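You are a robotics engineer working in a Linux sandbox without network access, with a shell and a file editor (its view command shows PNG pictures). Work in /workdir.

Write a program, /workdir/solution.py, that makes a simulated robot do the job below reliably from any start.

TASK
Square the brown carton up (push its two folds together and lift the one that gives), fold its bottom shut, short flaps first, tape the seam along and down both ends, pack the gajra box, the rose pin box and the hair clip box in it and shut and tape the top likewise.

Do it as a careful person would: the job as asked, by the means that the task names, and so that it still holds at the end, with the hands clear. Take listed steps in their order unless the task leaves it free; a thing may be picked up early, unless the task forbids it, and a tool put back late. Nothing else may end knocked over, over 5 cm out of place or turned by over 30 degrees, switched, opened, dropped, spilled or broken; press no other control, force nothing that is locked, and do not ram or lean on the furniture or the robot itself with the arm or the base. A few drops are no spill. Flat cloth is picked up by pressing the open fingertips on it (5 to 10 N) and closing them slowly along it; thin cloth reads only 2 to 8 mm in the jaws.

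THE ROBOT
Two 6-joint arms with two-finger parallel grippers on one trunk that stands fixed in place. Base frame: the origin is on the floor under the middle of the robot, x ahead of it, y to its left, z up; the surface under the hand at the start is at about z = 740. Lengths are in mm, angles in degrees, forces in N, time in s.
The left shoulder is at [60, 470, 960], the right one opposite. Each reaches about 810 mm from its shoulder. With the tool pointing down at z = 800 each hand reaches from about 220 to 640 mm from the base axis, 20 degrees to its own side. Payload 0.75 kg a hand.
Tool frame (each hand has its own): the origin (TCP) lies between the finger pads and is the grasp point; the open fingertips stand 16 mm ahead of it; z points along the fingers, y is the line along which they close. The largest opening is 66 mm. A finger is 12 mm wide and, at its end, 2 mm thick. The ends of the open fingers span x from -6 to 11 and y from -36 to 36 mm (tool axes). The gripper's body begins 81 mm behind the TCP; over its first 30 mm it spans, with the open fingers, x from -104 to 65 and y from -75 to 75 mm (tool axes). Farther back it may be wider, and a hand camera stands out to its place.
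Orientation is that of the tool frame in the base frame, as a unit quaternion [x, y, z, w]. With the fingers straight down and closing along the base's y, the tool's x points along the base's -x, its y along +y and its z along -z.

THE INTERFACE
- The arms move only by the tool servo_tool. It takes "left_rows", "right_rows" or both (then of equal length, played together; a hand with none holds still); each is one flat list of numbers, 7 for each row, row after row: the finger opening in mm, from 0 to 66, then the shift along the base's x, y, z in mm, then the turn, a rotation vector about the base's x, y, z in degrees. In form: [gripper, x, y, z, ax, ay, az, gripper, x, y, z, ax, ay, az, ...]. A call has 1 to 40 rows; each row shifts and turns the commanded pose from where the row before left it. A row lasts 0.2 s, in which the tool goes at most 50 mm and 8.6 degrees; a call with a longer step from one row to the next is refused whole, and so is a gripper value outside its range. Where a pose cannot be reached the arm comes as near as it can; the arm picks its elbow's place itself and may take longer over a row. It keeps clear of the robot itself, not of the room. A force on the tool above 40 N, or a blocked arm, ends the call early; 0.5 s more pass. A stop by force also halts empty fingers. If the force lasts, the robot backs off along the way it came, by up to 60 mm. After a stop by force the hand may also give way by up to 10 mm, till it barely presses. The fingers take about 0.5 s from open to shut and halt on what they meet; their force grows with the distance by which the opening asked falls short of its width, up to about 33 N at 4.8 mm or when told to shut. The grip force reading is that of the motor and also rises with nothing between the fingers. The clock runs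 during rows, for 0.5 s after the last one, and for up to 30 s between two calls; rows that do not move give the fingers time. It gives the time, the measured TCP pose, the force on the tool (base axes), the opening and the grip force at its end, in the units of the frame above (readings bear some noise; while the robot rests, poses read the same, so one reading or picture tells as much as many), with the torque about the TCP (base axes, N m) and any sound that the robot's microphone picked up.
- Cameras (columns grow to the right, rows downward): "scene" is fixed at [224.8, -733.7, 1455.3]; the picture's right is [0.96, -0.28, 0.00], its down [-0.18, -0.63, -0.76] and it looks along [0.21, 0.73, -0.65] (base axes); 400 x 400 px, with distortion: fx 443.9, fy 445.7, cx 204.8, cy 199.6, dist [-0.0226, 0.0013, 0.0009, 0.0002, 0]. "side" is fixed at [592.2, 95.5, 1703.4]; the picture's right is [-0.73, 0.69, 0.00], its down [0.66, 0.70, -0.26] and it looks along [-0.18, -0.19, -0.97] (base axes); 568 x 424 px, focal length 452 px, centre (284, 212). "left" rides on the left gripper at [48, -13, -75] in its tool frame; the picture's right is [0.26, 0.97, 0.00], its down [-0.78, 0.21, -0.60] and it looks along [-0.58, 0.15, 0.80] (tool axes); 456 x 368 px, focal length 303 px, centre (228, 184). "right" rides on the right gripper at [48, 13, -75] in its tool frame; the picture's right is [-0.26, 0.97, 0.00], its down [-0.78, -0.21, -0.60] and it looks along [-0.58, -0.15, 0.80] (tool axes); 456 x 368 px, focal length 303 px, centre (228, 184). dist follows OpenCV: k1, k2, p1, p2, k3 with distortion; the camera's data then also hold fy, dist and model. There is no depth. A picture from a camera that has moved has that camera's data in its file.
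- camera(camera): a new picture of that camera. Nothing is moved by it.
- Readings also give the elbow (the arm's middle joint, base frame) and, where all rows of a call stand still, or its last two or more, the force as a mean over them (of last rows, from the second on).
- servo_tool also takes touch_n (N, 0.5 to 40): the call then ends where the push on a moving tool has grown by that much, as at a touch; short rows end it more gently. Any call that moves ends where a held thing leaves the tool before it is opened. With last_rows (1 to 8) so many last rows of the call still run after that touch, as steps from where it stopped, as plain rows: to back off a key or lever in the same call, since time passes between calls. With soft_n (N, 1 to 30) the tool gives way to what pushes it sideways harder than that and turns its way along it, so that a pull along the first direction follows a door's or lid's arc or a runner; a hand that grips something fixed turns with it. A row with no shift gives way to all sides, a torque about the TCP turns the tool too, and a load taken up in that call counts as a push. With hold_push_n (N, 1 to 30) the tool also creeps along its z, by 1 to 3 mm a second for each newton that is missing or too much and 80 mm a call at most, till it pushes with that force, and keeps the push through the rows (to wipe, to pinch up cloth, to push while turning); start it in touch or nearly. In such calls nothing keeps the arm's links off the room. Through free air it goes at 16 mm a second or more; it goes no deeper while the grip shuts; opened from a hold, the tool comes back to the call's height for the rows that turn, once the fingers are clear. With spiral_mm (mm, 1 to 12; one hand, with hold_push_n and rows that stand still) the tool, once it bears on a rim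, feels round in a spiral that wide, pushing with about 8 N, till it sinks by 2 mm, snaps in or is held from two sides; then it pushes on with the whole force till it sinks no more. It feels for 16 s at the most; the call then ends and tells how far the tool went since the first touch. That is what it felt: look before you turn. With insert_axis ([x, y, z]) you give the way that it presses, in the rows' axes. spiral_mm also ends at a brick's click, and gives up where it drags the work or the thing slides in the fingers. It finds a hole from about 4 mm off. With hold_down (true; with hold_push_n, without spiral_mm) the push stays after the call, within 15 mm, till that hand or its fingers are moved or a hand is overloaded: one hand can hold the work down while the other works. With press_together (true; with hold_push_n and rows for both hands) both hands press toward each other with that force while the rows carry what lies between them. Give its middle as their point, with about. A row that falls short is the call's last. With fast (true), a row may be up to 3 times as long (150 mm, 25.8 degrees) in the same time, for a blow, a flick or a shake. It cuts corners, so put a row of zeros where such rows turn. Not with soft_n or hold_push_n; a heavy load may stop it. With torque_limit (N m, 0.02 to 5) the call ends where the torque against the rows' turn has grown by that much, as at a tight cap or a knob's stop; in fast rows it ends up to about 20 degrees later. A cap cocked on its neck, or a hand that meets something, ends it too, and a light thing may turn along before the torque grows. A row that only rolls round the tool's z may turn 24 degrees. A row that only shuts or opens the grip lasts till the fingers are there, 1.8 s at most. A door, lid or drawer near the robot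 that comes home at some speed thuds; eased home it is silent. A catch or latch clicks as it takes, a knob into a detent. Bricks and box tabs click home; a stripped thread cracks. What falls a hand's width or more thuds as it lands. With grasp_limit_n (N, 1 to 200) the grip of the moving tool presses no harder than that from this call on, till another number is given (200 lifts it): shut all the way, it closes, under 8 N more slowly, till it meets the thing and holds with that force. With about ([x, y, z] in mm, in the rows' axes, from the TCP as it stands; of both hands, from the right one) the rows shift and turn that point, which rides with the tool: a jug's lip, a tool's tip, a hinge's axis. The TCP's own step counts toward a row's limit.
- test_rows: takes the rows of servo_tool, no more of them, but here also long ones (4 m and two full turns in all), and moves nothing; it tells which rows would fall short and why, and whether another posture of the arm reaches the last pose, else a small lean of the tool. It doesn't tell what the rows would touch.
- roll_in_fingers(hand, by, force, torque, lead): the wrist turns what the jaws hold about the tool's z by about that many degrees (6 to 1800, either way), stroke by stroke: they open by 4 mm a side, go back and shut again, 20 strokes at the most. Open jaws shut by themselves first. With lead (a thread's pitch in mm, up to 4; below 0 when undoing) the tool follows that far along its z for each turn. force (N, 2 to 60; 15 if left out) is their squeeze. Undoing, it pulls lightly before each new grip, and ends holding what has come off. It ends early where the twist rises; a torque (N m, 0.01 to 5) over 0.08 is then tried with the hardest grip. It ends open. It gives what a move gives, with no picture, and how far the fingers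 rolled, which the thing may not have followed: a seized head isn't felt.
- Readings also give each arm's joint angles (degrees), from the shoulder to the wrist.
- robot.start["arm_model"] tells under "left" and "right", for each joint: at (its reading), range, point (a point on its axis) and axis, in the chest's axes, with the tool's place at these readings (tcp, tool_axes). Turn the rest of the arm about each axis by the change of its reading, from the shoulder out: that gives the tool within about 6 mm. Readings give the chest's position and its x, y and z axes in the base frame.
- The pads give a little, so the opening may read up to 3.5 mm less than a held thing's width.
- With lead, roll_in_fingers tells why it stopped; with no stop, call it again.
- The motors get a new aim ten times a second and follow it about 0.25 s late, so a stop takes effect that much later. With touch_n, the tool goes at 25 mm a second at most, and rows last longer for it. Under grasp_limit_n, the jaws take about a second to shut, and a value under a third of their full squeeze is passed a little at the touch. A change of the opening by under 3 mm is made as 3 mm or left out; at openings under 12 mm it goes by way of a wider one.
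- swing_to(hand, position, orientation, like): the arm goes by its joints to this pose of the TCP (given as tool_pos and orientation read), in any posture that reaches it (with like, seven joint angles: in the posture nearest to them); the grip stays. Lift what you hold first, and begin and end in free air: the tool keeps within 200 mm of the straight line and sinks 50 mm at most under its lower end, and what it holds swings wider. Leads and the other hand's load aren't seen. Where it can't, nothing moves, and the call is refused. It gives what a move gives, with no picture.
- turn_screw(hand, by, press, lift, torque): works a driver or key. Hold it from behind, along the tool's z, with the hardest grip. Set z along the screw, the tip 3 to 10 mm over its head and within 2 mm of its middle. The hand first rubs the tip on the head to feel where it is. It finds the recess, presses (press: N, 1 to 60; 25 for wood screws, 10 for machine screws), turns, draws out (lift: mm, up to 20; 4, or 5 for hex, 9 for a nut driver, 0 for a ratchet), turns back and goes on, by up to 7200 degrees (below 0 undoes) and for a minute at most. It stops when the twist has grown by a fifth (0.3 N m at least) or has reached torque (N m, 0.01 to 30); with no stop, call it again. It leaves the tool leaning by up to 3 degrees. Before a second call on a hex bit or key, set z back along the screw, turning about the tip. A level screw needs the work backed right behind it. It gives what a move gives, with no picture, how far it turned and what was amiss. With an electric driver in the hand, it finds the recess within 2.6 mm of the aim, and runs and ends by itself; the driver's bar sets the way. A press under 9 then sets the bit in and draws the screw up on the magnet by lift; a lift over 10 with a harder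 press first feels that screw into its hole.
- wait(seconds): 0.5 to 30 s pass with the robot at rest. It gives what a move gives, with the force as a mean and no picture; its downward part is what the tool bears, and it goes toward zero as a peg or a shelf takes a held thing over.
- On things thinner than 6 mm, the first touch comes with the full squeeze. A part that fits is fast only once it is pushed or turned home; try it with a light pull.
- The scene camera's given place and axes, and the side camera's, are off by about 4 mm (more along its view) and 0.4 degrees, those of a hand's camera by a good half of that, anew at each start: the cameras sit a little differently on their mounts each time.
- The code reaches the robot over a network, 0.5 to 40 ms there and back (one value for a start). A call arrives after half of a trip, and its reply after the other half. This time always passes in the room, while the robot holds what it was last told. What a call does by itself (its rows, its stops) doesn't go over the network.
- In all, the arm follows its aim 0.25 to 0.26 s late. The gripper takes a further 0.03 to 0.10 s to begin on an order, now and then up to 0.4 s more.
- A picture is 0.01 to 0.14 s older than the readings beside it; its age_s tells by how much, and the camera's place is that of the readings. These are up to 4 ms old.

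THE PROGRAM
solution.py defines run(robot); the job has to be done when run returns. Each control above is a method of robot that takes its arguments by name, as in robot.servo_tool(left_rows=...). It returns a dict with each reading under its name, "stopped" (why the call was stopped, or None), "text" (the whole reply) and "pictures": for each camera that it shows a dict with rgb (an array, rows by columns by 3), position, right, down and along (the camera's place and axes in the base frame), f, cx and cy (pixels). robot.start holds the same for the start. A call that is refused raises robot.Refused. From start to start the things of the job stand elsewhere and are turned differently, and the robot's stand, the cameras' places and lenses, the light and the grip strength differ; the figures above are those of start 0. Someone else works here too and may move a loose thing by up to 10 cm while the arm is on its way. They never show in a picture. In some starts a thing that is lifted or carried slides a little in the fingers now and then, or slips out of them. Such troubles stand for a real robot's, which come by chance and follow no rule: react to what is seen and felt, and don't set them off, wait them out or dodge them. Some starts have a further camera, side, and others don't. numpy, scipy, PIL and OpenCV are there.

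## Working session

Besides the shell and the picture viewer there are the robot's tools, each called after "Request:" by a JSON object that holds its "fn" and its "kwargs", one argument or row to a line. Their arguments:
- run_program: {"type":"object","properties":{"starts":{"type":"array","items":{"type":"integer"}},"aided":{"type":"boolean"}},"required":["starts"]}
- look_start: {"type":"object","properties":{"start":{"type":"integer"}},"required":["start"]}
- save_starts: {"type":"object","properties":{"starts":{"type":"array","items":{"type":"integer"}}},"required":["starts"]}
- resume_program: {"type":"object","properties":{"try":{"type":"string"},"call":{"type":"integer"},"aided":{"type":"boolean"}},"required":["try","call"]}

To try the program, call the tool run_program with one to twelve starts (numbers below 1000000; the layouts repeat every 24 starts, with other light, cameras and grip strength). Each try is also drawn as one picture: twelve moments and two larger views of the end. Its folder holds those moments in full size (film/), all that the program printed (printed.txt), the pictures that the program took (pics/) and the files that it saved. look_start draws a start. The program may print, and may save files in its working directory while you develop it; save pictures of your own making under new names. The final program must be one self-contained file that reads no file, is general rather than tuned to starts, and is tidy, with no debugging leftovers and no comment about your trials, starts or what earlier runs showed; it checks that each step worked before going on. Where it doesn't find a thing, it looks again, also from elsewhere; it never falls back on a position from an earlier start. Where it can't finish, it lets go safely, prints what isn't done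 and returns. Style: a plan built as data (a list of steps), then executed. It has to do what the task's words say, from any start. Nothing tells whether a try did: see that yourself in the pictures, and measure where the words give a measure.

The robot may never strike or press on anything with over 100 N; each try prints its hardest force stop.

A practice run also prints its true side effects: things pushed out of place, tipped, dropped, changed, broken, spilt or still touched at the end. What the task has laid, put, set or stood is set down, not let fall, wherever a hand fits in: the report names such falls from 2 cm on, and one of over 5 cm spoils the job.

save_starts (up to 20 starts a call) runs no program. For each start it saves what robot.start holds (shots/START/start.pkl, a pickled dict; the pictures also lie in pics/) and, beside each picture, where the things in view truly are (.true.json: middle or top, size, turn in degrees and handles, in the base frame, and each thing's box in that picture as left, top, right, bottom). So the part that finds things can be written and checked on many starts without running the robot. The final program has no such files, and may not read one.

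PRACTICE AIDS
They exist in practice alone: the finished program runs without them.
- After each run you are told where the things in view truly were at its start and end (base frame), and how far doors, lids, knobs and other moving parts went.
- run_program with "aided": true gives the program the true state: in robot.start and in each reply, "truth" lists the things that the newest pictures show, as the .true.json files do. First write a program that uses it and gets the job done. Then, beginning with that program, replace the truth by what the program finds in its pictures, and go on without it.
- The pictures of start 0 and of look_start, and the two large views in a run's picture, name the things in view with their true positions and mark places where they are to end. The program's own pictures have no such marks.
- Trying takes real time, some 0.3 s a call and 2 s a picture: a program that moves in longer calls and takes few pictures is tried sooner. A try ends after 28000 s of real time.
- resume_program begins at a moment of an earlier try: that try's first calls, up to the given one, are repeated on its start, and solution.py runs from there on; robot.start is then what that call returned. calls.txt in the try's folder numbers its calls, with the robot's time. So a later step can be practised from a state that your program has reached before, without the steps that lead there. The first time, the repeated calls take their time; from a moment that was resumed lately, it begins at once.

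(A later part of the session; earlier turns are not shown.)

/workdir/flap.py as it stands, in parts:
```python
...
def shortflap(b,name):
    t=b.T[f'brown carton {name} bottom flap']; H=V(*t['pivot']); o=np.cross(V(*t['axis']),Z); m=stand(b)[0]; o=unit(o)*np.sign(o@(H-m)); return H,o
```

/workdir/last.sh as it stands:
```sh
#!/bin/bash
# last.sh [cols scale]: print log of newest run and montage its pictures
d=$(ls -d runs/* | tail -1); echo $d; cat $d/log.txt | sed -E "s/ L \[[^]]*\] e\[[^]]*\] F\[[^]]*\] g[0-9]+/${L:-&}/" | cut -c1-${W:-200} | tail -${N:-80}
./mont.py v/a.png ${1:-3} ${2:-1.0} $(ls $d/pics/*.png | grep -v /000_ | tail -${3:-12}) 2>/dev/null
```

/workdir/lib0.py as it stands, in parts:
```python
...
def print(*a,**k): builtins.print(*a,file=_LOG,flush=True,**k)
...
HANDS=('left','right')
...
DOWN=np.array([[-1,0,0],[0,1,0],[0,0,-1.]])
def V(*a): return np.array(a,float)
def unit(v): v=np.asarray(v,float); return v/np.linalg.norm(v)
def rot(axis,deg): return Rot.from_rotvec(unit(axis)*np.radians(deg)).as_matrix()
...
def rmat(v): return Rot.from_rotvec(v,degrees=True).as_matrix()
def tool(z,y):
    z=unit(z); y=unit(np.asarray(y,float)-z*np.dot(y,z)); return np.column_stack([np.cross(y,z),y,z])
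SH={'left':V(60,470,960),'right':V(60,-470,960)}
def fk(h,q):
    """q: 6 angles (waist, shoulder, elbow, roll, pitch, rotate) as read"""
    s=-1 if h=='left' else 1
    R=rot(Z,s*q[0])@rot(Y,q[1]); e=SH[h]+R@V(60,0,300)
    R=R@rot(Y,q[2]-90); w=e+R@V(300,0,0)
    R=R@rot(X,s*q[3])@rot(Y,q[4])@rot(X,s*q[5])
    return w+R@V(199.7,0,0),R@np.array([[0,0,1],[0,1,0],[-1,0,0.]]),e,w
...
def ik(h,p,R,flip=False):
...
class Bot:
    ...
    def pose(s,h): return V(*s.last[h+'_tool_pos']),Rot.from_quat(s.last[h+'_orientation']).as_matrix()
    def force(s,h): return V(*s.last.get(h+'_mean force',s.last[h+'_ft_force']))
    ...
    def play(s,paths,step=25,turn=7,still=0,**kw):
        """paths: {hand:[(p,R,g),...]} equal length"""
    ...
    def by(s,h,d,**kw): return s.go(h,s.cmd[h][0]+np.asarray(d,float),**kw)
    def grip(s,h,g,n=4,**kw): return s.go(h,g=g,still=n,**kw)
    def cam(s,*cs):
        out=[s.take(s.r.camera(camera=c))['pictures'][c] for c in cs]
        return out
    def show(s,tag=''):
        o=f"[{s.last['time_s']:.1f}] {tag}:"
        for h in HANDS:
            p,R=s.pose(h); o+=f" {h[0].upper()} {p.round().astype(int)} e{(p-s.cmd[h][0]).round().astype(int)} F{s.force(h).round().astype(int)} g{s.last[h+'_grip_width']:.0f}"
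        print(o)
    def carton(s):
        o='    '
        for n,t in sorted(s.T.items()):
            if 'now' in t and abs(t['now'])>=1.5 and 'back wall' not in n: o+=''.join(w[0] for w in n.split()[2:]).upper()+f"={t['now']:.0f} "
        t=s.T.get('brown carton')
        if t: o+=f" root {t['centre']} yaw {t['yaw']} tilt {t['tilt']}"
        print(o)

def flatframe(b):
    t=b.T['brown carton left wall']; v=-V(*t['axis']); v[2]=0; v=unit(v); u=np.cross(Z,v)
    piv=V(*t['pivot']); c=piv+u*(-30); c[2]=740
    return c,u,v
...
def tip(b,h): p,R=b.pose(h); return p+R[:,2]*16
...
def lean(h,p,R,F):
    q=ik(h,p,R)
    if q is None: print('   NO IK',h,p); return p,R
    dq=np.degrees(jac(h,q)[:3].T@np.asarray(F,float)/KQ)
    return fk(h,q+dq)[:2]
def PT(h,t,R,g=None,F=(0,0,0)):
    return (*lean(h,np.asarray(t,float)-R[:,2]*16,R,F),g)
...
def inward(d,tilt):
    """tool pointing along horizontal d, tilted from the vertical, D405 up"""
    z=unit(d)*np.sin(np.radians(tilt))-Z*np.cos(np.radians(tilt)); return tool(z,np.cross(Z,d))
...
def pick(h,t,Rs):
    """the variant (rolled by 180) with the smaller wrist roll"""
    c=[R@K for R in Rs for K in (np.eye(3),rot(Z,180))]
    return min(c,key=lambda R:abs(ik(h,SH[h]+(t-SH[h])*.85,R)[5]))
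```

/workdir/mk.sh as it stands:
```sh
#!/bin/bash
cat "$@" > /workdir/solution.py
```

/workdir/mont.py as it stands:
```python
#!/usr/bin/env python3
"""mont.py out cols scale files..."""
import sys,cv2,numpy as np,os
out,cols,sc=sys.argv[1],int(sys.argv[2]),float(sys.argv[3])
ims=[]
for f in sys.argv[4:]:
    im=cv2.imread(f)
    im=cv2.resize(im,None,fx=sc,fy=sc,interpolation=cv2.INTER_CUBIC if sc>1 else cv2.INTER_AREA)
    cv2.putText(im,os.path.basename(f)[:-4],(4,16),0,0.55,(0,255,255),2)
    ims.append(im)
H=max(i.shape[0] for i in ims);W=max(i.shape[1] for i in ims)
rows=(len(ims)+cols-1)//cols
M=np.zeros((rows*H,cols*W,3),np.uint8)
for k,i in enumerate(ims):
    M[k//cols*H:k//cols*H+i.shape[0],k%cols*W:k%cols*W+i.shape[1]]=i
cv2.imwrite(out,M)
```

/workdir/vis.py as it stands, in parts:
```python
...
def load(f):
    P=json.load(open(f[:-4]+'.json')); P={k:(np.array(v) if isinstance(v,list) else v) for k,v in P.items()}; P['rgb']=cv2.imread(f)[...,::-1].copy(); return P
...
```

```bash
cd /workdir; cat > e16.py <<'E'
def run(robot):
    b=Bot(robot); b.cam('side'); c,u,v=flatframe(b)
    P=c-u*100-v*30+Z*11; Q=c+u*110-v*60+Z*11; RL=inward(-Y,25)
    d=unit((P-SH['right'])*[1,1,0])
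    def drag(tag,F,R,dz=0,g=0):
        for s in (0,12,24,36,24,12,0,-12):
            b.play({'right':[PT('right',P+d*s+Z*dz,R,g,-Z*F)]},step=6,still=3)
            f=b.force('right'); print(tag,s,'moved',round((tip(b,'right')-P)@d),'Ft',round(f@d,1),'Fz',round(f[2],1),b.T['brown carton']['centre'])
    R=pick('right',P,[tool(-Z,d)])
    b.play({'right':[PT('right',P+Z*30,R,0)],'left':[PT('left',Q+Z*60,RL,0)]},still=2)
    drag('air',0,R,25)
    b.play({'right':[PT('right',P+Z*20,R,0)],'left':[PT('left',Q,RL,0,-Z*28)]},step=8,still=2)
    drag('held',14,R)
    b.play({'right':[PT('right',P+Z*20,R,0)],'left':[PT('left',Q+Z*60,RL,0)]},step=8,still=2)
    drag('free',18,R)
    b.by('right',Z*80)
E
./mk.sh lib0.py flap.py e16.py
```

```text
(no output)
```

Request:
{"fn": "run_program", "kwargs": {
  "starts": [12],
  "aided": true
}}

```text
start 12: the program ran to its end; ended at 49 s after 29 calls; force stops 1, the hardest at 52 N; side effects: none; picture: runs/036_start12/film.png
truly, at the start (base frame, mm): brown carton middle [443.0, -66.0, 742.0], turned -90.0 degrees; gajra box middle [363.0, 180.0, 758.0], turned 73.0 degrees; brown carton inside top [403.0, -66.0, 813.0], turned -90.0 degrees; rose pin box middle [469.0, 170.0, 755.0], turned 72.0 degrees; hair clip box middle [594.0, 182.0, 757.0], turned -57.0 degrees; brown carton back bottom flap middle [362.0, -206.0, 751.0], turned to 0.0 degrees (shut 90.0, open 0.0); brown carton front bottom flap middle [362.0, -66.0, 742.0], turned to 0.0 degrees (shut 90.0, open 0.0); brown carton left bottom flap middle [366.0, -36.0, 748.0], turned to 0.0 degrees (shut 90.0, open 0.0); brown carton back wall middle [443.0, -206.0, 751.0], turned to 178.0 degrees (shut 90.0, open 0.0); brown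 carton left wall middle [443.0, -36.0, 748.0], turned to 2.0 degrees (shut 90.0, open 0.0); brown carton back top flap middle [524.0, -206.0, 751.0], turned to 0.0 degrees (shut 90.0, open 0.0); brown carton front top flap middle [524.0, -66.0, 742.0], turned to 0.0 degrees (shut 90.0, open 0.0); brown carton left top flap middle [520.0, -36.0, 748.0], turned to 0.0 degrees (shut 90.0, open 0.0); red tape gun middle [462.0, -437.0, 769.0], turned 2.0 degrees
truly, at the end (base frame, mm): brown carton middle [447.0, -83.0, 742.0], turned -95.0 degrees; gajra box middle [363.0, 180.0, 758.0], turned 73.0 degrees; brown carton inside top [408.0, -80.0, 813.0], turned -95.0 degrees; rose pin box middle [469.0, 170.0, 755.0], turned 72.0 degrees; hair clip box middle [594.0, 182.0, 757.0], turned -57.0 degrees; brown carton left bottom flap middle [372.0, -47.0, 748.0], turned to 0.4 degrees (shut 90.0, open 0.0); brown carton back bottom flap middle [355.0, -216.0, 751.0], turned to 0.0 degrees (shut 90.0, open 0.0); brown carton back wall middle [436.0, -222.0, 751.0], turned to 178.0 degrees (shut 90.0, open 0.0); brown carton front bottom flap middle [366.0, -76.0, 742.0], turned to 0.0 degrees (shut 90.0, open 0.0); brown carton left wall middle [450.0, -53.0, 748.0], turned to 2.0 degrees (shut 90.0, open 0.0); brown carton back top flap middle [517.0, -229.0, 751.0], turned to 0.0 degrees (shut 90.0, open 0.0); brown carton left top flap middle [527.0, -59.0, 748.0], turned to 0.0 degrees (shut 90.0, open 0.0); brown carton front top flap middle [528.0, -89.0, 742.0], turned to -0.0 degrees (shut 90.0, open 0.0); red tape gun middle [462.0, -437.0, 769.0], turned 2.0 degrees; carton leaflet middle [742.0, -136.0, 873.0], turned -90.0 degrees; silk kerchief middle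 [463.0, -641.0, 765.0], its own corners [[355.0, -660.0, 804.0], [375.0, -545.0, 740.0], [603.0, -679.0, 741.0], [513.0, -765.0, 776.0]], 27% lying open
truly, parts that move: brown carton back bottom flap turns from 90 (shut) to 0 (open) degrees: 0 at the start, 0 to 0 on the way, 0 at the end; brown carton front bottom flap turns from 90 (shut) to 0 (open) degrees: 0 at the start, 0 to 0.1 on the way, 0 at the end; brown carton left bottom flap turns from 90 (shut) to 0 (open) degrees: 0 at the start, 0 to 0.4 on the way, 0.4 at the end; brown carton back wall turns from 90 (shut) to 0 (open) degrees: 178 at the start, 178 to 178 on the way, 178 at the end; brown carton left wall turns from 90 (shut) to 0 (open) degrees: 2 at the start, 2 to 2 on the way, 2 at the end; brown carton back top flap turns from 90 (shut) to 0 (open) degrees: 0 at the start, 0 to 0 on the way, 0 at the end; brown carton front top flap turns from 90 (shut) to 0 (open) degrees: 0 at the start, 0 to 0 on the way, -0 at the end; brown carton left top flap turns from 90 (shut) to 0 (open) degrees: 0 at the start, 0 to 0 on the way, 0 at the end
```

```bash
cd /workdir && ./last.sh 3 0.7 5
```

```text
runs/036_start12
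air 0 moved -1 Ft 0.4 Fz 1.5 [443.0, -66.0, 742.0]
air 12 moved 5 Ft -3.2 Fz 0.6 [443.0, -66.0, 742.0]
air 24 moved 16 Ft -2.9 Fz 0.9 [443.0, -66.0, 742.0]
air 36 moved 28 Ft -3.3 Fz 0.8 [443.0, -66.0, 742.0]
air 24 moved 17 Ft 3.4 Fz -1.5 [443.0, -66.0, 742.0]
air 12 moved 6 Ft 3.2 Fz -1.5 [443.0, -66.0, 742.0]
air 0 moved -6 Ft 3.3 Fz -1.7 [443.0, -66.0, 742.0]
air -12 moved -17 Ft 3.3 Fz -1.7 [443.0, -66.0, 742.0]
   STOPPED stopped in row 17 (left hand): the force on the tool passed its limit at 52 N (the readings are from after the stop); the commanded pose is now the measured one
held 0 moved -9 Ft -7.0 Fz 20.2 [446.0, -72.0, 743.0]
held 12 moved 0 Ft -13.9 Fz 25.3 [448.0, -68.0, 744.0]
held 24 moved 12 Ft -13.8 Fz 24.4 [451.0, -63.0, 744.0]
held 36 moved 26 Ft -13.6 Fz 24.9 [453.0, -56.0, 744.0]
held 24 moved 26 Ft 0.9 Fz 16.6 [453.0, -56.0, 744.0]
held 12 moved 19 Ft 7.2 Fz 12.3 [454.0, -59.0, 744.0]
held 0 moved 7 Ft 7.2 Fz 11.5 [452.0, -64.0, 744.0]
held -12 moved -6 Ft 7.5 Fz 10.4 [449.0, -70.0, 744.0]
free 0 moved -6 Ft -3.6 Fz 19.4 [450.0, -74.0, 745.0]
free 12 moved 0 Ft -12.3 Fz 26.2 [455.0, -71.0, 745.0]
free 24 moved 10 Ft -13.1 Fz 26.9 [463.0, -65.0, 745.0]
free 36 moved 23 Ft -13.2 Fz 26.6 [474.0, -58.0, 745.0]
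free 24 moved 23 Ft -0.2 Fz 19.6 [474.0, -58.0, 745.0]
free 12 moved 17 Ft 7.6 Fz 14.1 [470.0, -61.0, 745.0]
free 0 moved 5 Ft 7.8 Fz 13.7 [460.0, -68.0, 745.0]
free -12 moved -7 Ft 7.6 Fz 13.2 [451.0, -75.0, 745.0]
```

```bash
cd /workdir && python3 - <<'E'
s=open('e16.py').read()
s=s.replace("-Z*28","-Z*12").replace("drag('held',14,R)","b.show('');drag('held',8,R); R=pick('right',P,[inward(d,45)]); b.play({'right':[PT('right',P+Z*30,R,0)]}); drag('tilt',8,R)").replace("    drag('air',0,R,25)\n","").replace("    drag('free',18,R)\n","").replace("(0,12,24,36,24,12,0,-12)","(0,20,35,50,25,0,-15)").replace("Q=c+u*110-v*60","Q=c+u*60-v*10")
open('e16.py','w').write(s)
E
./mk.sh lib0.py flap.py e16.py
```

```text
(no output)
```

Request:
{"fn": "run_program", "kwargs": {
  "starts": [12],
  "aided": true
}}

```text
start 12: the program ran to its end; ended at 39 s after 20 calls; force stops 0; side effects: none; picture: runs/037_start12/film.png
truly, at the start (base frame, mm): brown carton middle [443.0, -66.0, 742.0], turned -90.0 degrees; gajra box middle [363.0, 180.0, 758.0], turned 73.0 degrees; brown carton inside top [403.0, -66.0, 813.0], turned -90.0 degrees; rose pin box middle [469.0, 170.0, 755.0], turned 72.0 degrees; hair clip box middle [594.0, 182.0, 757.0], turned -57.0 degrees; brown carton back bottom flap middle [362.0, -206.0, 751.0], turned to 0.0 degrees (shut 90.0, open 0.0); brown carton front bottom flap middle [362.0, -66.0, 742.0], turned to 0.0 degrees (shut 90.0, open 0.0); brown carton left bottom flap middle [366.0, -36.0, 748.0], turned to 0.0 degrees (shut 90.0, open 0.0); brown carton back wall middle [443.0, -206.0, 751.0], turned to 178.0 degrees (shut 90.0, open 0.0); brown carton left wall middle [443.0, -36.0, 748.0], turned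 to 2.0 degrees (shut 90.0, open 0.0); brown carton back top flap middle [524.0, -206.0, 751.0], turned to 0.0 degrees (shut 90.0, open 0.0); brown carton front top flap middle [524.0, -66.0, 742.0], turned to 0.0 degrees (shut 90.0, open 0.0); brown carton left top flap middle [520.0, -36.0, 748.0], turned to 0.0 degrees (shut 90.0, open 0.0); red tape gun middle [462.0, -437.0, 769.0], turned 2.0 degrees
truly, at the end (base frame, mm): brown carton middle [442.0, -73.0, 742.0], turned -79.0 degrees; gajra box middle [363.0, 180.0, 758.0], turned 73.0 degrees; brown carton inside top [403.0, -81.0, 813.0], turned -79.0 degrees; rose pin box middle [469.0, 170.0, 755.0], turned 72.0 degrees; hair clip box middle [594.0, 182.0, 757.0], turned -57.0 degrees; brown carton left wall middle [436.0, -44.0, 748.0], turned to 2.0 degrees (shut 90.0, open 0.0); brown carton back bottom flap middle [390.0, -227.0, 750.0], turned to 0.4 degrees (shut 90.0, open 0.0); brown carton left bottom flap middle [360.0, -59.0, 748.0], turned to 0.0 degrees (shut 90.0, open 0.0); brown carton front bottom flap middle [362.0, -90.0, 742.0], turned to 0.1 degrees (shut 90.0, open 0.0); brown carton left top flap middle [512.0, -29.0, 748.0], turned to 0.0 degrees (shut 90.0, open 0.0); brown carton front top flap middle [522.0, -57.0, 742.0], turned to 0.0 degrees (shut 90.0, open 0.0); brown carton back wall middle [470.0, -211.0, 751.0], turned to 178.0 degrees (shut 90.0, open 0.0); brown carton back top flap middle [550.0, -194.0, 751.0], turned to 0.0 degrees (shut 90.0, open 0.0); red tape gun middle [462.0, -437.0, 769.0], turned 2.0 degrees; carton leaflet middle [742.0, -136.0, 873.0], turned -90.0 degrees; silk kerchief middle [463.0, -641.0, 765.0], its own corners [[355.0, -660.0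, 804.0], [375.0, -545.0, 740.0], [603.0, -679.0, 741.0], [513.0, -765.0, 776.0]], 27% lying open
truly, parts that move: brown carton back bottom flap turns from 90 (shut) to 0 (open) degrees: 0 at the start, 0 to 0.6 on the way, 0.4 at the end; brown carton front bottom flap turns from 90 (shut) to 0 (open) degrees: 0 at the start, 0 to 0.1 on the way, 0.1 at the end; brown carton left bottom flap turns from 90 (shut) to 0 (open) degrees: 0 at the start, 0 to 0 on the way, 0 at the end; brown carton back wall turns from 90 (shut) to 0 (open) degrees: 178 at the start, 178 to 178 on the way, 178 at the end; brown carton left wall turns from 90 (shut) to 0 (open) degrees: 2 at the start, 2 to 2 on the way, 2 at the end; brown carton back top flap turns from 90 (shut) to 0 (open) degrees: 0 at the start, 0 to 0 on the way, 0 at the end; brown carton front top flap turns from 90 (shut) to 0 (open) degrees: 0 at the start, 0 to 0 on the way, 0 at the end; brown carton left top flap turns from 90 (shut) to 0 (open) degrees: 0 at the start, 0 to 0 on the way, 0 at the end
```

```bash
cd /workdir && ./last.sh 3 0.7 5
```

```text
runs/037_start12
[7.3] : L [429 -66 771] e[ 2 -9 34] F[-7  9 23] g0 R [ 412 -236  793] e[-1  0  6] F[0 0 2] g0
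held 0 moved -6 Ft -2.3 Fz 10.2 [448.0, -72.0, 742.0]
held 20 moved 2 Ft -17.1 Fz 24.1 [451.0, -70.0, 742.0]
held 35 moved 16 Ft -17.8 Fz 24.2 [456.0, -65.0, 742.0]
held 50 moved 31 Ft -18.9 Fz 23.9 [461.0, -61.0, 742.0]
held 25 moved 27 Ft 7.3 Fz 9.1 [461.0, -61.0, 742.0]
held 0 moved 4 Ft 7.6 Fz 8.4 [461.0, -62.0, 742.0]
held -15 moved -11 Ft 7.6 Fz 7.5 [460.0, -63.0, 742.0]
   extra {'right hand out of reach, approached as far as the arm can': 'row 15 (row 15: joint 4 at its end (1 is at the shoulder); short by 2.0 mm and 4.0 degrees)'}
   STOPPED None
   extra {'right hand out of reach, approached as far as the arm can': 'row 4 (row 4: joint 4 at its end (1 is at the shoulder); short by 7.0 mm and 1.0 degrees)'}
   STOPPED None
tilt 0 moved -3 Ft 0.3 Fz 1.1 [461.0, -63.0, 742.0]
   extra {'right hand out of reach, approached as far as the arm can': 'row 5 (row 5: joint 4 at its end (1 is at the shoulder); short by 6.0 mm and 1.0 degrees)'}
   STOPPED None
tilt 20 moved 7 Ft -10.3 Fz 14.8 [461.0, -63.0, 742.0]
   extra {'right hand out of reach, approached as far as the arm can': 'row 4 (row 4: joint 4 at its end (1 is at the shoulder); short by 7.0 mm and 1.0 degrees)'}
   STOPPED None
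tilt 35 moved 27 Ft -9.2 Fz 17.5 [461.0, -63.0, 742.0]
   extra {'right hand out of reach, approached as far as the arm can': 'row 3 (row 3: joint 4 at its end (1 is at the shoulder); short by 5.0 mm and 1.0 degrees)'}
   STOPPED None
tilt 50 moved 40 Ft -14.1 Fz 25.5 [464.0, -61.0, 742.0]
   extra {'right hand out of reach, approached as far as the arm can': 'row 5 (row 5: joint 4 at its end (1 is at the shoulder); short by 6.0 mm and 1.0 degrees)'}
   STOPPED None
tilt 25 moved 34 Ft -1.4 Fz 23.8 [464.0, -61.0, 742.0]
   extra {'right hand out of reach, approached as far as the arm can': 'row 7 (row 7: joint 4 at its end (1 is at the shoulder); short by 7.0 mm and 1.0 degrees)'}
   STOPPED None
tilt 0 moved 13 Ft 2.9 Fz 27.8 [464.0, -61.0, 742.0]
   extra {'right hand out of reach, approached as far as the arm can': 'row 6 (row 6: joint 4 at its end (1 is at the shoulder); short by 6.0 mm and 1.0 degrees)'}
   STOPPED None
tilt -15 moved -6 Ft 2.1 Fz 33.5 [464.0, -61.0, 742.0]
   extra {'right hand out of reach, approached as far as the arm can': 'row 11 (row 11: joint 4 at its end (1 is at the shoulder); short by 4.0 mm and 1.0 degrees)'}
   STOPPED None
```

```bash
cd /workdir
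sed -n 58,68p runs/034_start12/calls.txt | tr '\n' ';'; cat >> flap.py <<'E'
def shortfold(b,h,H,o,r0=40,lat=15):
    ax=np.cross(o,Z); R0=pick(h,H+Z*r0,[tool(-Z,o)]); H=H-R0[:,0]*lat
    def fp(A,r,T,w,g=None):
        K=rot(ax,A); Kt=rot(ax,T); return PT(h,H+K@(Z*r+o*3.5)-Kt@o*w/2,Kt@R0,w if g is None else g)
    b.play({h:[fp(0,100,0,3.5,55),fp(0,r0,0,3.5,55)]},step=15,still=2)
    dz=b.cmd[h][0][2]-b.pose(h)[0][2]; H=H+Z*dz; b.play({h:[fp(0,r0,0,3.5,55)]},still=1); b.grip(h,0); b.show('pinch'); b.carton()
    for st in ([(15,r0,15,3.5,0),(30,r0,30,3.5,0),(45,r0,45,3.5,0),(60,r0,60,3.5,0)],[(62,r0,58,14),(64,r0,56,18)],[(66,r0,52,26),(68,r0-1,48,34),(70,r0-2,42,44)],[(80,35,25,44),(90,33,10,44)],[(105,33,0,44),(120,36,0,44)],[(135,42,0,44)]):
        b.play({h:[fp(*a) for a in st]},step=4,turn=4,still=2); b.show(f'fold {st[-1][:4]}'); b.carton()
    b.cam('side'); b.play({h:[fp(90,36,0,44),fp(50,75,0,44),fp(20,115,0,44)]},step=10); b.carton()
E
cat > e17.py <<'E'
def run(robot):
    b=Bot(robot); b.cam('side')
    H,o=shortflap(b,'left'); print(H,o)
    shortfold(b,'right',H,o); b.cam('side')
E
./mk.sh lib0.py flap.py e17.py; ./dry.py 34 3 | tail -3
```

```text
58 211.9 s servo_tool;59 211.9 s camera;60 213.7 s servo_tool;61 217.2 s servo_tool;62 218.5 s servo_tool;63 220.8 s servo_tool;64 220.8 s camera;65 225.5 s servo_tool;66 227.4 s servo_tool;67 229.3 s servo_tool;68 231.3 s servo_tool;dry ok 13 calls
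```

Request:
{"fn": "resume_program", "kwargs": {
  "try": "034_start12",
  "call": 63,
  "aided": true
}}

```text
start 12: the program ran to its end; ended at 246 s after 13 calls; force stops 0; side effects: none; picture: runs/038_start12/film.png
truly, at the start (base frame, mm): brown carton middle [443.0, -66.0, 742.0], turned -90.0 degrees; gajra box middle [363.0, 180.0, 758.0], turned 73.0 degrees; brown carton inside top [403.0, -66.0, 813.0], turned -90.0 degrees; rose pin box middle [469.0, 170.0, 755.0], turned 72.0 degrees; hair clip box middle [594.0, 182.0, 757.0], turned -57.0 degrees; brown carton back bottom flap middle [362.0, -206.0, 751.0], turned to 0.0 degrees (shut 90.0, open 0.0); brown carton front bottom flap middle [362.0, -66.0, 742.0], turned to 0.0 degrees (shut 90.0, open 0.0); brown carton left bottom flap middle [366.0, -36.0, 748.0], turned to 0.0 degrees (shut 90.0, open 0.0); brown carton back wall middle [443.0, -206.0, 751.0], turned to 178.0 degrees (shut 90.0, open 0.0); brown carton left wall middle [443.0, -36.0, 748.0], turned to 2.0 degrees (shut 90.0, open 0.0); brown carton back top flap middle [524.0, -206.0, 751.0], turned to 0.0 degrees (shut 90.0, open 0.0); brown carton front top flap middle [524.0, -66.0, 742.0], turned to 0.0 degrees (shut 90.0, open 0.0); brown carton left top flap middle [520.0, -36.0, 748.0], turned to 0.0 degrees (shut 90.0, open 0.0); red tape gun middle [462.0, -437.0, 769.0], turned 2.0 degrees
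truly, at the end (base frame, mm): brown carton middle [324.0, -182.0, 856.0], turned -35.0 degrees; gajra box middle [363.0, 180.0, 758.0], turned 73.0 degrees; brown carton inside top [365.0, -123.0, 896.0], turned -35.0 degrees; rose pin box middle [469.0, 170.0, 755.0], turned 72.0 degrees; hair clip box middle [594.0, 182.0, 757.0], turned -57.0 degrees; brown carton left bottom flap middle [309.0, -86.0, 916.0], turned to 59.5 degrees (shut 90.0, open 0.0); brown carton back bottom flap middle [413.0, -70.0, 938.0], turned to 0.3 degrees (shut 90.0, open 0.0); brown carton front bottom flap middle [323.0, -183.0, 938.0], turned to -1.5 degrees (shut 90.0, open 0.0); brown carton right bottom flap middle [451.0, -184.0, 934.0], turned to 1.3 degrees (shut 90.0, open 0.0); brown carton left wall middle [285.0, -67.0, 856.0], turned to 86.4 degrees (shut 90.0, open 0.0); brown carton back wall middle [413.0, -70.0, 856.0], turned to 93.6 degrees (shut 90.0, open 0.0); brown carton right wall middle [452.0, -184.0, 856.0], turned to 86.4 degrees (shut 90.0, open 0.0); brown carton left top flap middle [285.0, -66.0, 779.0], turned to -1.3 degrees (shut 90.0, open 0.0); brown carton back top flap middle [413.0, -70.0, 775.0], turned to 1.0 degrees (shut 90.0, open 0.0); brown carton front top flap middle [324.0, -181.0, 775.0], turned to 1.5 degrees (shut 90.0, open 0.0); brown carton right top flap middle [452.0, -185.0, 779.0], turned to -0.4 degrees (shut 90.0, open 0.0)
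truly, parts that move: brown carton back bottom flap turns from 90 (shut) to 0 (open) degrees: 0 at the start, 0 to 1.1 on the way, 0.3 at the end; brown carton front bottom flap turns from 90 (shut) to 0 (open) degrees: 0 at the start, -3 to 0.2 on the way, -1.5 at the end; brown carton left bottom flap turns from 90 (shut) to 0 (open) degrees: 0 at the start, -5 to 114.8 on the way, 59.5 at the end; brown carton back wall turns from 90 (shut) to 0 (open) degrees: 178 at the start, 91.5 to 178 on the way, 93.6 at the end; brown carton left wall turns from 90 (shut) to 0 (open) degrees: 2 at the start, 2 to 88.6 on the way, 86.4 at the end; brown carton back top flap turns from 90 (shut) to 0 (open) degrees: 0 at the start, 0 to 8.2 on the way, 1 at the end; brown carton front top flap turns from 90 (shut) to 0 (open) degrees: 0 at the start, 0 to 1.5 on the way, 1.5 at the end; brown carton left top flap turns from 90 (shut) to 0 (open) degrees: 0 at the start, -1.5 to 0 on the way, -1.3 at the end
```

```bash
cd /workdir && L=" " ./last.sh 3 0.7 5
```

```text
runs/038_start12
[279. -51. 898.] [-0.7  0.7 -0. ]
[228.2] pinch:  R [288 -40 956] e[ 0 -1  7] F[1 3 0] g2
    LBF=-5 LW=86 RW=86  root [320.0, -174.0, 857.0] yaw -37.0 tilt 90
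[232.3] fold (60, 40, 60, 3.5):  R [323 -73 940] e[-1 -1 17] F[0 1 2] g3
    FBF=-3 LBF=52 LW=84 RW=84  root [309.0, -171.0, 857.0] yaw -35.0 tilt 90
[233.8] fold (64, 40, 56, 18):  R [322 -74 933] e[-6  2 17] F[-1  1  6] g19
    FBF=-2 LBF=49 LW=84 RW=84  root [310.0, -172.0, 856.0] yaw -35.0 tilt 90
[235.7] fold (70, 38, 42, 44):  R [325 -78 926] e[-10   3  19] F[-2  1  8] g46
    FBF=-2 FTF=2 LBF=48 LW=85 RW=85  root [311.0, -173.0, 856.0] yaw -35.0 tilt 90
[238.4] fold (90, 33, 10, 44):  R [325 -80 925] e[-6 -1 16] F[-1  0  6] g45
    BTF=2 FBF=-2 LBF=75 LW=87 RW=87  root [316.0, -175.0, 856.0] yaw -35.0 tilt 90
[240.6] fold (120, 36, 0, 44):  R [326 -77 918] e[-3  1 23] F[ 0 -1  6] g44
    BTF=4 FBF=-2 LBF=92 LW=88 RW=88  root [320.0, -174.0, 856.0] yaw -35.0 tilt 90
[242.3] fold (135, 42, 0, 44):  R [326 -76 906] e[-3  1 23] F[0 1 7] g44
    BTF=4 FBF=-2 LBF=115 LW=89 RW=89  root [320.0, -174.0, 856.0] yaw -36.0 tilt 90
    FBF=-2 FTF=2 LBF=60 LW=86 RW=86  root [324.0, -182.0, 856.0] yaw -35.0 tilt 90
```

```bash
cd /workdir
cat > e18.py <<'E'
def run(robot):
    b=Bot(robot); rng=np.random.default_rng(int(robot.start['left_tool_pos'][0]*10)); D=[]
    def rnd(h,q0):
        k=1 if h=='left' else -1
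        while 1:
            p=V(rng.uniform(250,480),k*rng.uniform(130,480),rng.uniform(880,1050)); R=rmat(rng.normal(0,17,3)*[1,1,0])@rot(Z,rng.uniform(-50,50))@DOWN
            q=ik(h,p,R)
            if q is not None and 25<q[4]<108 and q[2]<140 and q[1]<65 and abs(q[3])<80 and (abs(q-q0)>4).all() and abs(q-q0).max()<60: return q
    q={h:b.q(h) for h in HANDS}; print({h:(b.q(h)-ik(h,*b.pose(h))) for h in HANDS})
    for i in range(36):
        q2={h:rnd(h,q[h]) for h in HANDS}
        r=b.play({h:[fk(h,q[h]+(q2[h]-q[h])*f)[:2] for f in (.25,.5,.75,.9,1)] for h in HANDS},still=2)
        for h in HANDS: D.append((h=='left',*ik(h,*b.cmd[h]),*ik(h,*b.pose(h)),*np.sign(q2[h]-q[h]),*b.force(h)))
        q=q2
    np.save('cal.npy',np.array(D))
E
./mk.sh lib0.py e18.py
```

```text
(no output)
```

Request:
{"fn": "run_program", "kwargs": {
  "starts": [12,1,3],
  "aided": true
}}

```text
start 12: the program ran to its end; ended at 123 s after 36 calls; force stops 0; side effects: none; picture: runs/039_start12/film.png
truly, at the start (base frame, mm): brown carton middle [443.0, -66.0, 742.0], turned -90.0 degrees; gajra box middle [363.0, 180.0, 758.0], turned 73.0 degrees; brown carton inside top [403.0, -66.0, 813.0], turned -90.0 degrees; rose pin box middle [469.0, 170.0, 755.0], turned 72.0 degrees; hair clip box middle [594.0, 182.0, 757.0], turned -57.0 degrees; brown carton back bottom flap middle [362.0, -206.0, 751.0], turned to 0.0 degrees (shut 90.0, open 0.0); brown carton front bottom flap middle [362.0, -66.0, 742.0], turned to 0.0 degrees (shut 90.0, open 0.0); brown carton left bottom flap middle [366.0, -36.0, 748.0], turned to 0.0 degrees (shut 90.0, open 0.0); brown carton back wall middle [443.0, -206.0, 751.0], turned to 178.0 degrees (shut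 90.0, open 0.0); brown carton left wall middle [443.0, -36.0, 748.0], turned to 2.0 degrees (shut 90.0, open 0.0); brown carton back top flap middle [524.0, -206.0, 751.0], turned to 0.0 degrees (shut 90.0, open 0.0); brown carton front top flap middle [524.0, -66.0, 742.0], turned to 0.0 degrees (shut 90.0, open 0.0); brown carton left top flap middle [520.0, -36.0, 748.0], turned to 0.0 degrees (shut 90.0, open 0.0); red tape gun middle [462.0, -437.0, 769.0], turned 2.0 degrees
truly, at the end (base frame, mm): brown carton middle [443.0, -66.0, 742.0], turned -90.0 degrees; gajra box middle [363.0, 180.0, 758.0], turned 73.0 degrees; brown carton inside top [403.0, -66.0, 813.0], turned -90.0 degrees; rose pin box middle [469.0, 170.0, 755.0], turned 72.0 degrees; hair clip box middle [594.0, 182.0, 757.0], turned -57.0 degrees; red tape gun middle [462.0, -437.0, 769.0], turned 2.0 degrees; brown carton left wall middle [443.0, -36.0, 748.0], turned to 2.0 degrees (shut 90.0, open 0.0); brown carton left bottom flap middle [366.0, -36.0, 748.0], turned to 0.0 degrees (shut 90.0, open 0.0); brown carton left top flap middle [520.0, -36.0, 748.0], turned to 0.0 degrees (shut 90.0, open 0.0); brown carton back bottom flap middle [362.0, -206.0, 751.0], turned to 0.0 degrees (shut 90.0, open 0.0); brown carton back wall middle [443.0, -206.0, 751.0], turned to 178.0 degrees (shut 90.0, open 0.0); brown carton front bottom flap middle [362.0, -66.0, 742.0], turned to 0.0 degrees (shut 90.0, open 0.0); silk kerchief middle [463.0, -641.0, 765.0], its own corners [[355.0, -660.0, 804.0], [375.0, -545.0, 740.0], [603.0, -679.0, 741.0], [513.0, -765.0, 776.0]], 27% lying open; brown carton back top flap middle [524.0, -206.0, 751.0], turned to 0.0 degrees (shut 90.0, open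 0.0); brown carton front top flap middle [524.0, -66.0, 742.0], turned to 0.0 degrees (shut 90.0, open 0.0); carton leaflet middle [742.0, -136.0, 873.0], turned -90.0 degrees
truly, parts that move: brown carton back bottom flap turns from 90 (shut) to 0 (open) degrees: 0 at the start, 0 to 0 on the way, 0 at the end; brown carton front bottom flap turns from 90 (shut) to 0 (open) degrees: 0 at the start, 0 to 0 on the way, 0 at the end; brown carton left bottom flap turns from 90 (shut) to 0 (open) degrees: 0 at the start, 0 to 0 on the way, 0 at the end; brown carton back wall turns from 90 (shut) to 0 (open) degrees: 178 at the start, 178 to 178 on the way, 178 at the end; brown carton left wall turns from 90 (shut) to 0 (open) degrees: 2 at the start, 2 to 2 on the way, 2 at the end; brown carton back top flap turns from 90 (shut) to 0 (open) degrees: 0 at the start, 0 to 0 on the way, 0 at the end; brown carton front top flap turns from 90 (shut) to 0 (open) degrees: 0 at the start, 0 to 0 on the way, 0 at the end; brown carton left top flap turns from 90 (shut) to 0 (open) degrees: 0 at the start, 0 to 0 on the way, 0 at the end

start 1: the program ran to its end; ended at 120 s after 36 calls; force stops 0; side effects: none; picture: runs/039_start1/film.png
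truly, at the start (base frame, mm): brown carton middle [399.0, -132.0, 742.0], turned -96.0 degrees; gajra box middle [331.0, 94.0, 758.0], turned -87.0 degrees; brown carton inside top [360.0, -128.0, 813.0], turned -96.0 degrees; rose pin box middle [476.0, 47.0, 755.0], turned -46.0 degrees; hair clip box middle [611.0, 98.0, 757.0], turned 100.0 degrees; brown carton back wall middle [385.0, -271.0, 751.0], turned to 178.0 degrees (shut 90.0, open 0.0); brown carton back bottom flap middle [304.0, -263.0, 751.0], turned to 0.0 degrees (shut 90.0, open 0.0); brown carton right bottom flap middle [305.0, -293.0, 744.0], turned to -0.0 degrees (shut 90.0, open 0.0); brown carton front bottom flap middle [318.0, -124.0, 742.0], turned to 0.0 degrees (shut 90.0, open 0.0); brown carton left wall middle [402.0, -102.0, 748.0], turned to 2.0 degrees (shut 90.0, open 0.0); brown carton left bottom flap middle [325.0, -94.0, 748.0], turned to 0.0 degrees (shut 90.0, open 0.0); brown carton back top flap middle [466.0, -279.0, 751.0], turned to 0.0 degrees (shut 90.0, open 0.0); brown carton front top flap middle [480.0, -140.0, 742.0], turned to 0.0 degrees (shut 90.0, open 0.0); brown carton left top flap middle [479.0, -110.0, 748.0], turned to 0.0 degrees (shut 90.0, open 0.0); red tape gun middle [471.0, -481.0, 769.0], turned 2.0 degrees; carton leaflet middle [741.0, -231.0, 873.0], turned -89.0 degrees
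truly, at the end (base frame, mm): brown carton middle [399.0, -132.0, 742.0], turned -96.0 degrees; gajra box middle [331.0, 94.0, 758.0], turned -87.0 degrees; brown carton inside top [360.0, -128.0, 813.0], turned -96.0 degrees; rose pin box middle [476.0, 47.0, 755.0], turned -46.0 degrees; hair clip box middle [611.0, 98.0, 757.0], turned 100.0 degrees; brown carton right bottom flap middle [305.0, -293.0, 744.0], turned to -0.0 degrees (shut 90.0, open 0.0); brown carton back bottom flap middle [304.0, -263.0, 751.0], turned to 0.0 degrees (shut 90.0, open 0.0); brown carton right wall middle [382.0, -301.0, 744.0], turned to 2.0 degrees (shut 90.0, open 0.0); brown carton back wall middle [385.0, -271.0, 751.0], turned to 178.0 degrees (shut 90.0, open 0.0); red tape gun middle [471.0, -481.0, 769.0], turned 2.0 degrees; brown carton right top flap middle [459.0, -309.0, 744.0], turned to -0.0 degrees (shut 90.0, open 0.0); brown carton back top flap middle [466.0, -279.0, 751.0], turned to 0.0 degrees (shut 90.0, open 0.0); brown carton front bottom flap middle [318.0, -124.0, 742.0], turned to 0.0 degrees (shut 90.0, open 0.0); brown carton left bottom flap middle [325.0, -94.0, 748.0], turned to 0.0 degrees (shut 90.0, open 0.0); brown carton left wall middle [402.0, -102.0, 748.0], turned to 2.0 degrees (shut 90.0, open 0.0); brown carton front top flap middle [480.0, -140.0, 742.0], turned to 0.0 degrees (shut 90.0, open 0.0)
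truly, parts that move: brown carton back wall turns from 90 (shut) to 0 (open) degrees: 178 at the start, 178 to 178 on the way, 178 at the end; brown carton back bottom flap turns from 90 (shut) to 0 (open) degrees: 0 at the start, 0 to 0 on the way, 0 at the end; brown carton right bottom flap turns from 90 (shut) to 0 (open) degrees: -0 at the start, -0 to -0 on the way, -0 at the end; brown carton front bottom flap turns from 90 (shut) to 0 (open) degrees: 0 at the start, 0 to 0 on the way, 0 at the end; brown carton left wall turns from 90 (shut) to 0 (open) degrees: 2 at the start, 2 to 2 on the way, 2 at the end; brown carton left bottom flap turns from 90 (shut) to 0 (open) degrees: 0 at the start, 0 to 0 on the way, 0 at the end; brown carton back top flap turns from 90 (shut) to 0 (open) degrees: 0 at the start, 0 to 0 on the way, 0 at the end; brown carton front top flap turns from 90 (shut) to 0 (open) degrees: 0 at the start, 0 to 0 on the way, 0 at the end

start 3: the program ran to its end; ended at 121 s after 36 calls; force stops 0; side effects: none; picture: runs/039_start3/film.png
truly, at the start (base frame, mm): gajra box middle [299.0, 128.0, 758.0], turned -166.0 degrees; brown carton inside top [406.0, -126.0, 813.0], turned -96.0 degrees; rose pin box middle [430.0, 150.0, 755.0], turned -90.0 degrees; hair clip box middle [459.0, 25.0, 757.0], turned -9.0 degrees; brown carton back wall middle [430.0, -270.0, 751.0], turned to 178.0 degrees (shut 90.0, open 0.0); brown carton back bottom flap middle [350.0, -261.0, 751.0], turned to 0.0 degrees (shut 90.0, open 0.0); brown carton right wall middle [427.0, -300.0, 744.0], turned to 2.0 degrees (shut 90.0, open 0.0); brown carton back top flap middle [511.0, -278.0, 751.0], turned to 0.0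 degrees (shut 90.0, open 0.0); brown carton right bottom flap middle [350.0, -291.0, 744.0], turned to -0.0 degrees (shut 90.0, open 0.0); brown carton left wall middle [448.0, -101.0, 748.0], turned to 2.0 degrees (shut 90.0, open 0.0); brown carton front bottom flap middle [364.0, -122.0, 742.0], turned to 0.0 degrees (shut 90.0, open 0.0); brown carton right top flap middle [504.0, -308.0, 744.0], turned to -0.0 degrees (shut 90.0, open 0.0); brown carton left bottom flap middle [371.0, -92.0, 748.0], turned to 0.0 degrees (shut 90.0, open 0.0); brown carton front top flap middle [526.0, -139.0, 742.0], turned to 0.0 degrees (shut 90.0, open 0.0); brown carton left top flap middle [525.0, -109.0, 748.0], turned to 0.0 degrees (shut 90.0, open 0.0); carton leaflet middle [692.0, -186.0, 873.0], turned -90.0 degrees
truly, at the end (base frame, mm): gajra box middle [299.0, 128.0, 758.0], turned -166.0 degrees; brown carton inside top [406.0, -126.0, 813.0], turned -96.0 degrees; rose pin box middle [430.0, 150.0, 755.0], turned -90.0 degrees; hair clip box middle [459.0, 25.0, 757.0], turned -9.0 degrees; red tape gun middle [412.0, -487.0, 769.0], turned 2.0 degrees; brown carton right bottom flap middle [350.0, -291.0, 744.0], turned to -0.0 degrees (shut 90.0, open 0.0); brown carton back bottom flap middle [350.0, -261.0, 751.0], turned to 0.0 degrees (shut 90.0, open 0.0); brown carton right wall middle [427.0, -300.0, 744.0], turned to 2.0 degrees (shut 90.0, open 0.0); brown carton back wall middle [430.0, -270.0, 751.0], turned to 178.0 degrees (shut 90.0, open 0.0); brown carton right top flap middle [504.0, -308.0, 744.0], turned to -0.0 degrees (shut 90.0, open 0.0); brown carton back top flap middle [511.0, -278.0, 751.0], turned to 0.0 degrees (shut 90.0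, open 0.0); silk kerchief middle [413.0, -691.0, 765.0], its own corners [[305.0, -710.0, 804.0], [325.0, -595.0, 740.0], [553.0, -729.0, 741.0], [463.0, -815.0, 776.0]], 27% lying open; brown carton front bottom flap middle [364.0, -122.0, 742.0], turned to 0.0 degrees (shut 90.0, open 0.0); brown carton left bottom flap middle [371.0, -92.0, 748.0], turned to 0.0 degrees (shut 90.0, open 0.0); door lever middle [822.0, 412.0, 1021.0], turned to -0.0 degrees (shut 0.0, open 40.0); brown carton left wall middle [448.0, -101.0, 748.0], turned to 2.0 degrees (shut 90.0, open 0.0)
truly, parts that move: brown carton back wall turns from 90 (shut) to 0 (open) degrees: 178 at the start, 178 to 178 on the way, 178 at the end; brown carton back bottom flap turns from 90 (shut) to 0 (open) degrees: 0 at the start, 0 to 0 on the way, 0 at the end; brown carton right wall turns from 90 (shut) to 0 (open) degrees: 2 at the start, 2 to 2 on the way, 2 at the end; brown carton back top flap turns from 90 (shut) to 0 (open) degrees: 0 at the start, 0 to 0 on the way, 0 at the end; brown carton right bottom flap turns from 90 (shut) to 0 (open) degrees: -0 at the start, -0 to -0 on the way, -0 at the end; brown carton left wall turns from 90 (shut) to 0 (open) degrees: 2 at the start, 2 to 2 on the way, 2 at the end; brown carton front bottom flap turns from 90 (shut) to 0 (open) degrees: 0 at the start, 0 to 0 on the way, 0 at the end; brown carton right top flap turns from 90 (shut) to 0 (open) degrees: -0 at the start, -0 to -0 on the way, -0 at the end
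```

```bash
cd /workdir && cat > fric.py <<'E'
import numpy as np,builtins
exec(open('lib0.py').read()); print=builtins.print; np.set_printoptions(precision=2)
def feats(h,q):
    p,R,e,w=fk(h,q); s=-1 if h=='left' else 1
    ax2=rot(Z,s*q[0])@Y; ax4=unit(w-e)*s; Rf=rot(Z,s*q[0])@rot(Y,q[1]+q[2]-90)@rot(X,s*q[3]); ax5=Rf@Y
    c=w+R[:,2]*80; g=lambda pt,o,ax: np.cross(pt-o,-Z)@ax/1000
    return [0,g(c,SH[h],ax2)+g(e,SH[h],ax2)*1.5+g((e+w)/2,SH[h],ax2),g(c,e,ax2)+g((e+w)/2,e,ax2),g(c,w,ax4)*10,g(c,w,ax5)*10,np.cross(-R[:,0],-Z)@R[:,2]*s]
for st in (12,1,3):
    D=np.load(f'runs/039_start{st}/cal.npy')
    for k,h in((0,'right'),(1,'left')):
        S=D[D[:,0]==k]; G=np.array([feats(h,q) for q in S[:,7:13]]); o=f'{st} {h[0]}'
        for j in range(6):
            e=S[:,7+j]-S[:,1+j]; s=S[:,13+j]; A=np.c_[np.ones(len(S)),-s,G[:,j]] 
            c=np.linalg.lstsq(A,e,rcond=None)[0]; o+=f' |{c[0]:+.2f} f{c[1]:.2f} g{c[2]:+.2f} r{np.std(e-A@c):.2f}'
        print(o)
S=D[D[:,0]==0]; G=np.array([feats('right',q) for q in S[:,7:13]])
for j in(1,2,4):
  for sg in(-1,1):
    i=np.where(S[:,13+j]==sg)[0]; i=i[np.argsort(G[i,j])][::2]; print(j,sg,' '.join(f'{G[a,j]:.2f}:{S[a,7+j]-S[a,1+j]:.2f}' for a in i))
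E
python3 fric.py
```

```text
12 r |-0.20 f0.26 g+0.00 r0.38 |-0.73 f0.54 g+0.60 r0.37 |+2.31 f0.60 g-4.57 r0.51 |+0.69 f0.28 g+0.42 r0.67 |+0.21 f0.10 g+1.44 r0.50 |-0.29 f-0.05 g+1.35 r0.77
12 l |-0.29 f0.35 g+0.00 r0.49 |-1.19 f0.70 g+1.42 r0.40 |+1.33 f0.49 g-2.74 r0.42 |+0.55 f0.07 g+0.39 r0.65 |+0.34 f0.20 g-0.68 r0.55 |-0.57 f0.19 g+0.92 r0.73
1 r |-0.13 f0.20 g+0.00 r0.27 |-0.78 f0.56 g+1.00 r0.31 |+1.57 f0.51 g-4.36 r0.33 |+0.47 f0.27 g-0.04 r0.75 |+0.48 f0.13 g+0.08 r0.37 |-0.21 f0.00 g+1.96 r0.57
1 l |-0.08 f0.14 g+0.00 r0.43 |-1.30 f0.59 g+1.04 r0.34 |+2.43 f0.71 g-4.37 r0.44 |+0.55 f0.15 g-0.41 r0.64 |+0.07 f0.07 g+0.09 r0.55 |-0.29 f0.00 g+1.29 r0.58
3 r |-0.37 f0.36 g+0.00 r0.45 |-0.87 f0.50 g+0.76 r0.39 |+1.96 f0.56 g-4.40 r0.38 |+0.29 f0.19 g+0.57 r0.71 |+0.17 f0.21 g-0.31 r0.41 |-0.42 f0.03 g+2.73 r0.58
3 l |-0.44 f0.22 g+0.00 r0.45 |-0.67 f0.42 g+0.86 r0.46 |+1.62 f0.44 g-3.79 r0.54 |+0.99 f0.26 g-0.44 r0.66 |+0.61 f-0.08 g+0.90 r0.64 |-0.73 f0.08 g+1.02 r0.84
1 -1 0.07:0.11 0.24:-0.30 0.41:0.09 0.44:0.31 0.50:0.23 0.59:-0.69 0.60:-0.21 0.69:-0.04 0.74:0.70 0.79:0.72
1 1 0.35:-1.03 0.52:-1.28 0.69:-0.99 0.74:-0.10 0.85:-0.48 0.89:-1.02 0.93:-0.56 0.98:-0.55 1.05:-0.28
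2 -1 0.37:1.05 0.39:0.93 0.39:0.80 0.42:0.54 0.43:0.68 0.44:-0.25 0.44:1.16 0.45:0.80 0.46:0.28 0.47:1.36
2 1 0.33:-0.03 0.35:-0.39 0.38:-0.83 0.38:0.06 0.40:-0.19 0.42:-1.02 0.43:-0.83 0.44:-0.58 0.46:-1.00
4 -1 -0.32:0.70 -0.19:0.33 -0.13:0.11 -0.04:1.00 0.04:1.37 0.07:-0.08 0.09:-0.08 0.12:0.55 0.16:0.89 0.18:-0.25 0.25:0.54
4 1 -0.40:-0.07 -0.37:-0.45 -0.27:0.14 -0.18:-0.14 -0.13:0.96 -0.09:-0.16 0.05:0.49 0.27:-0.55
```

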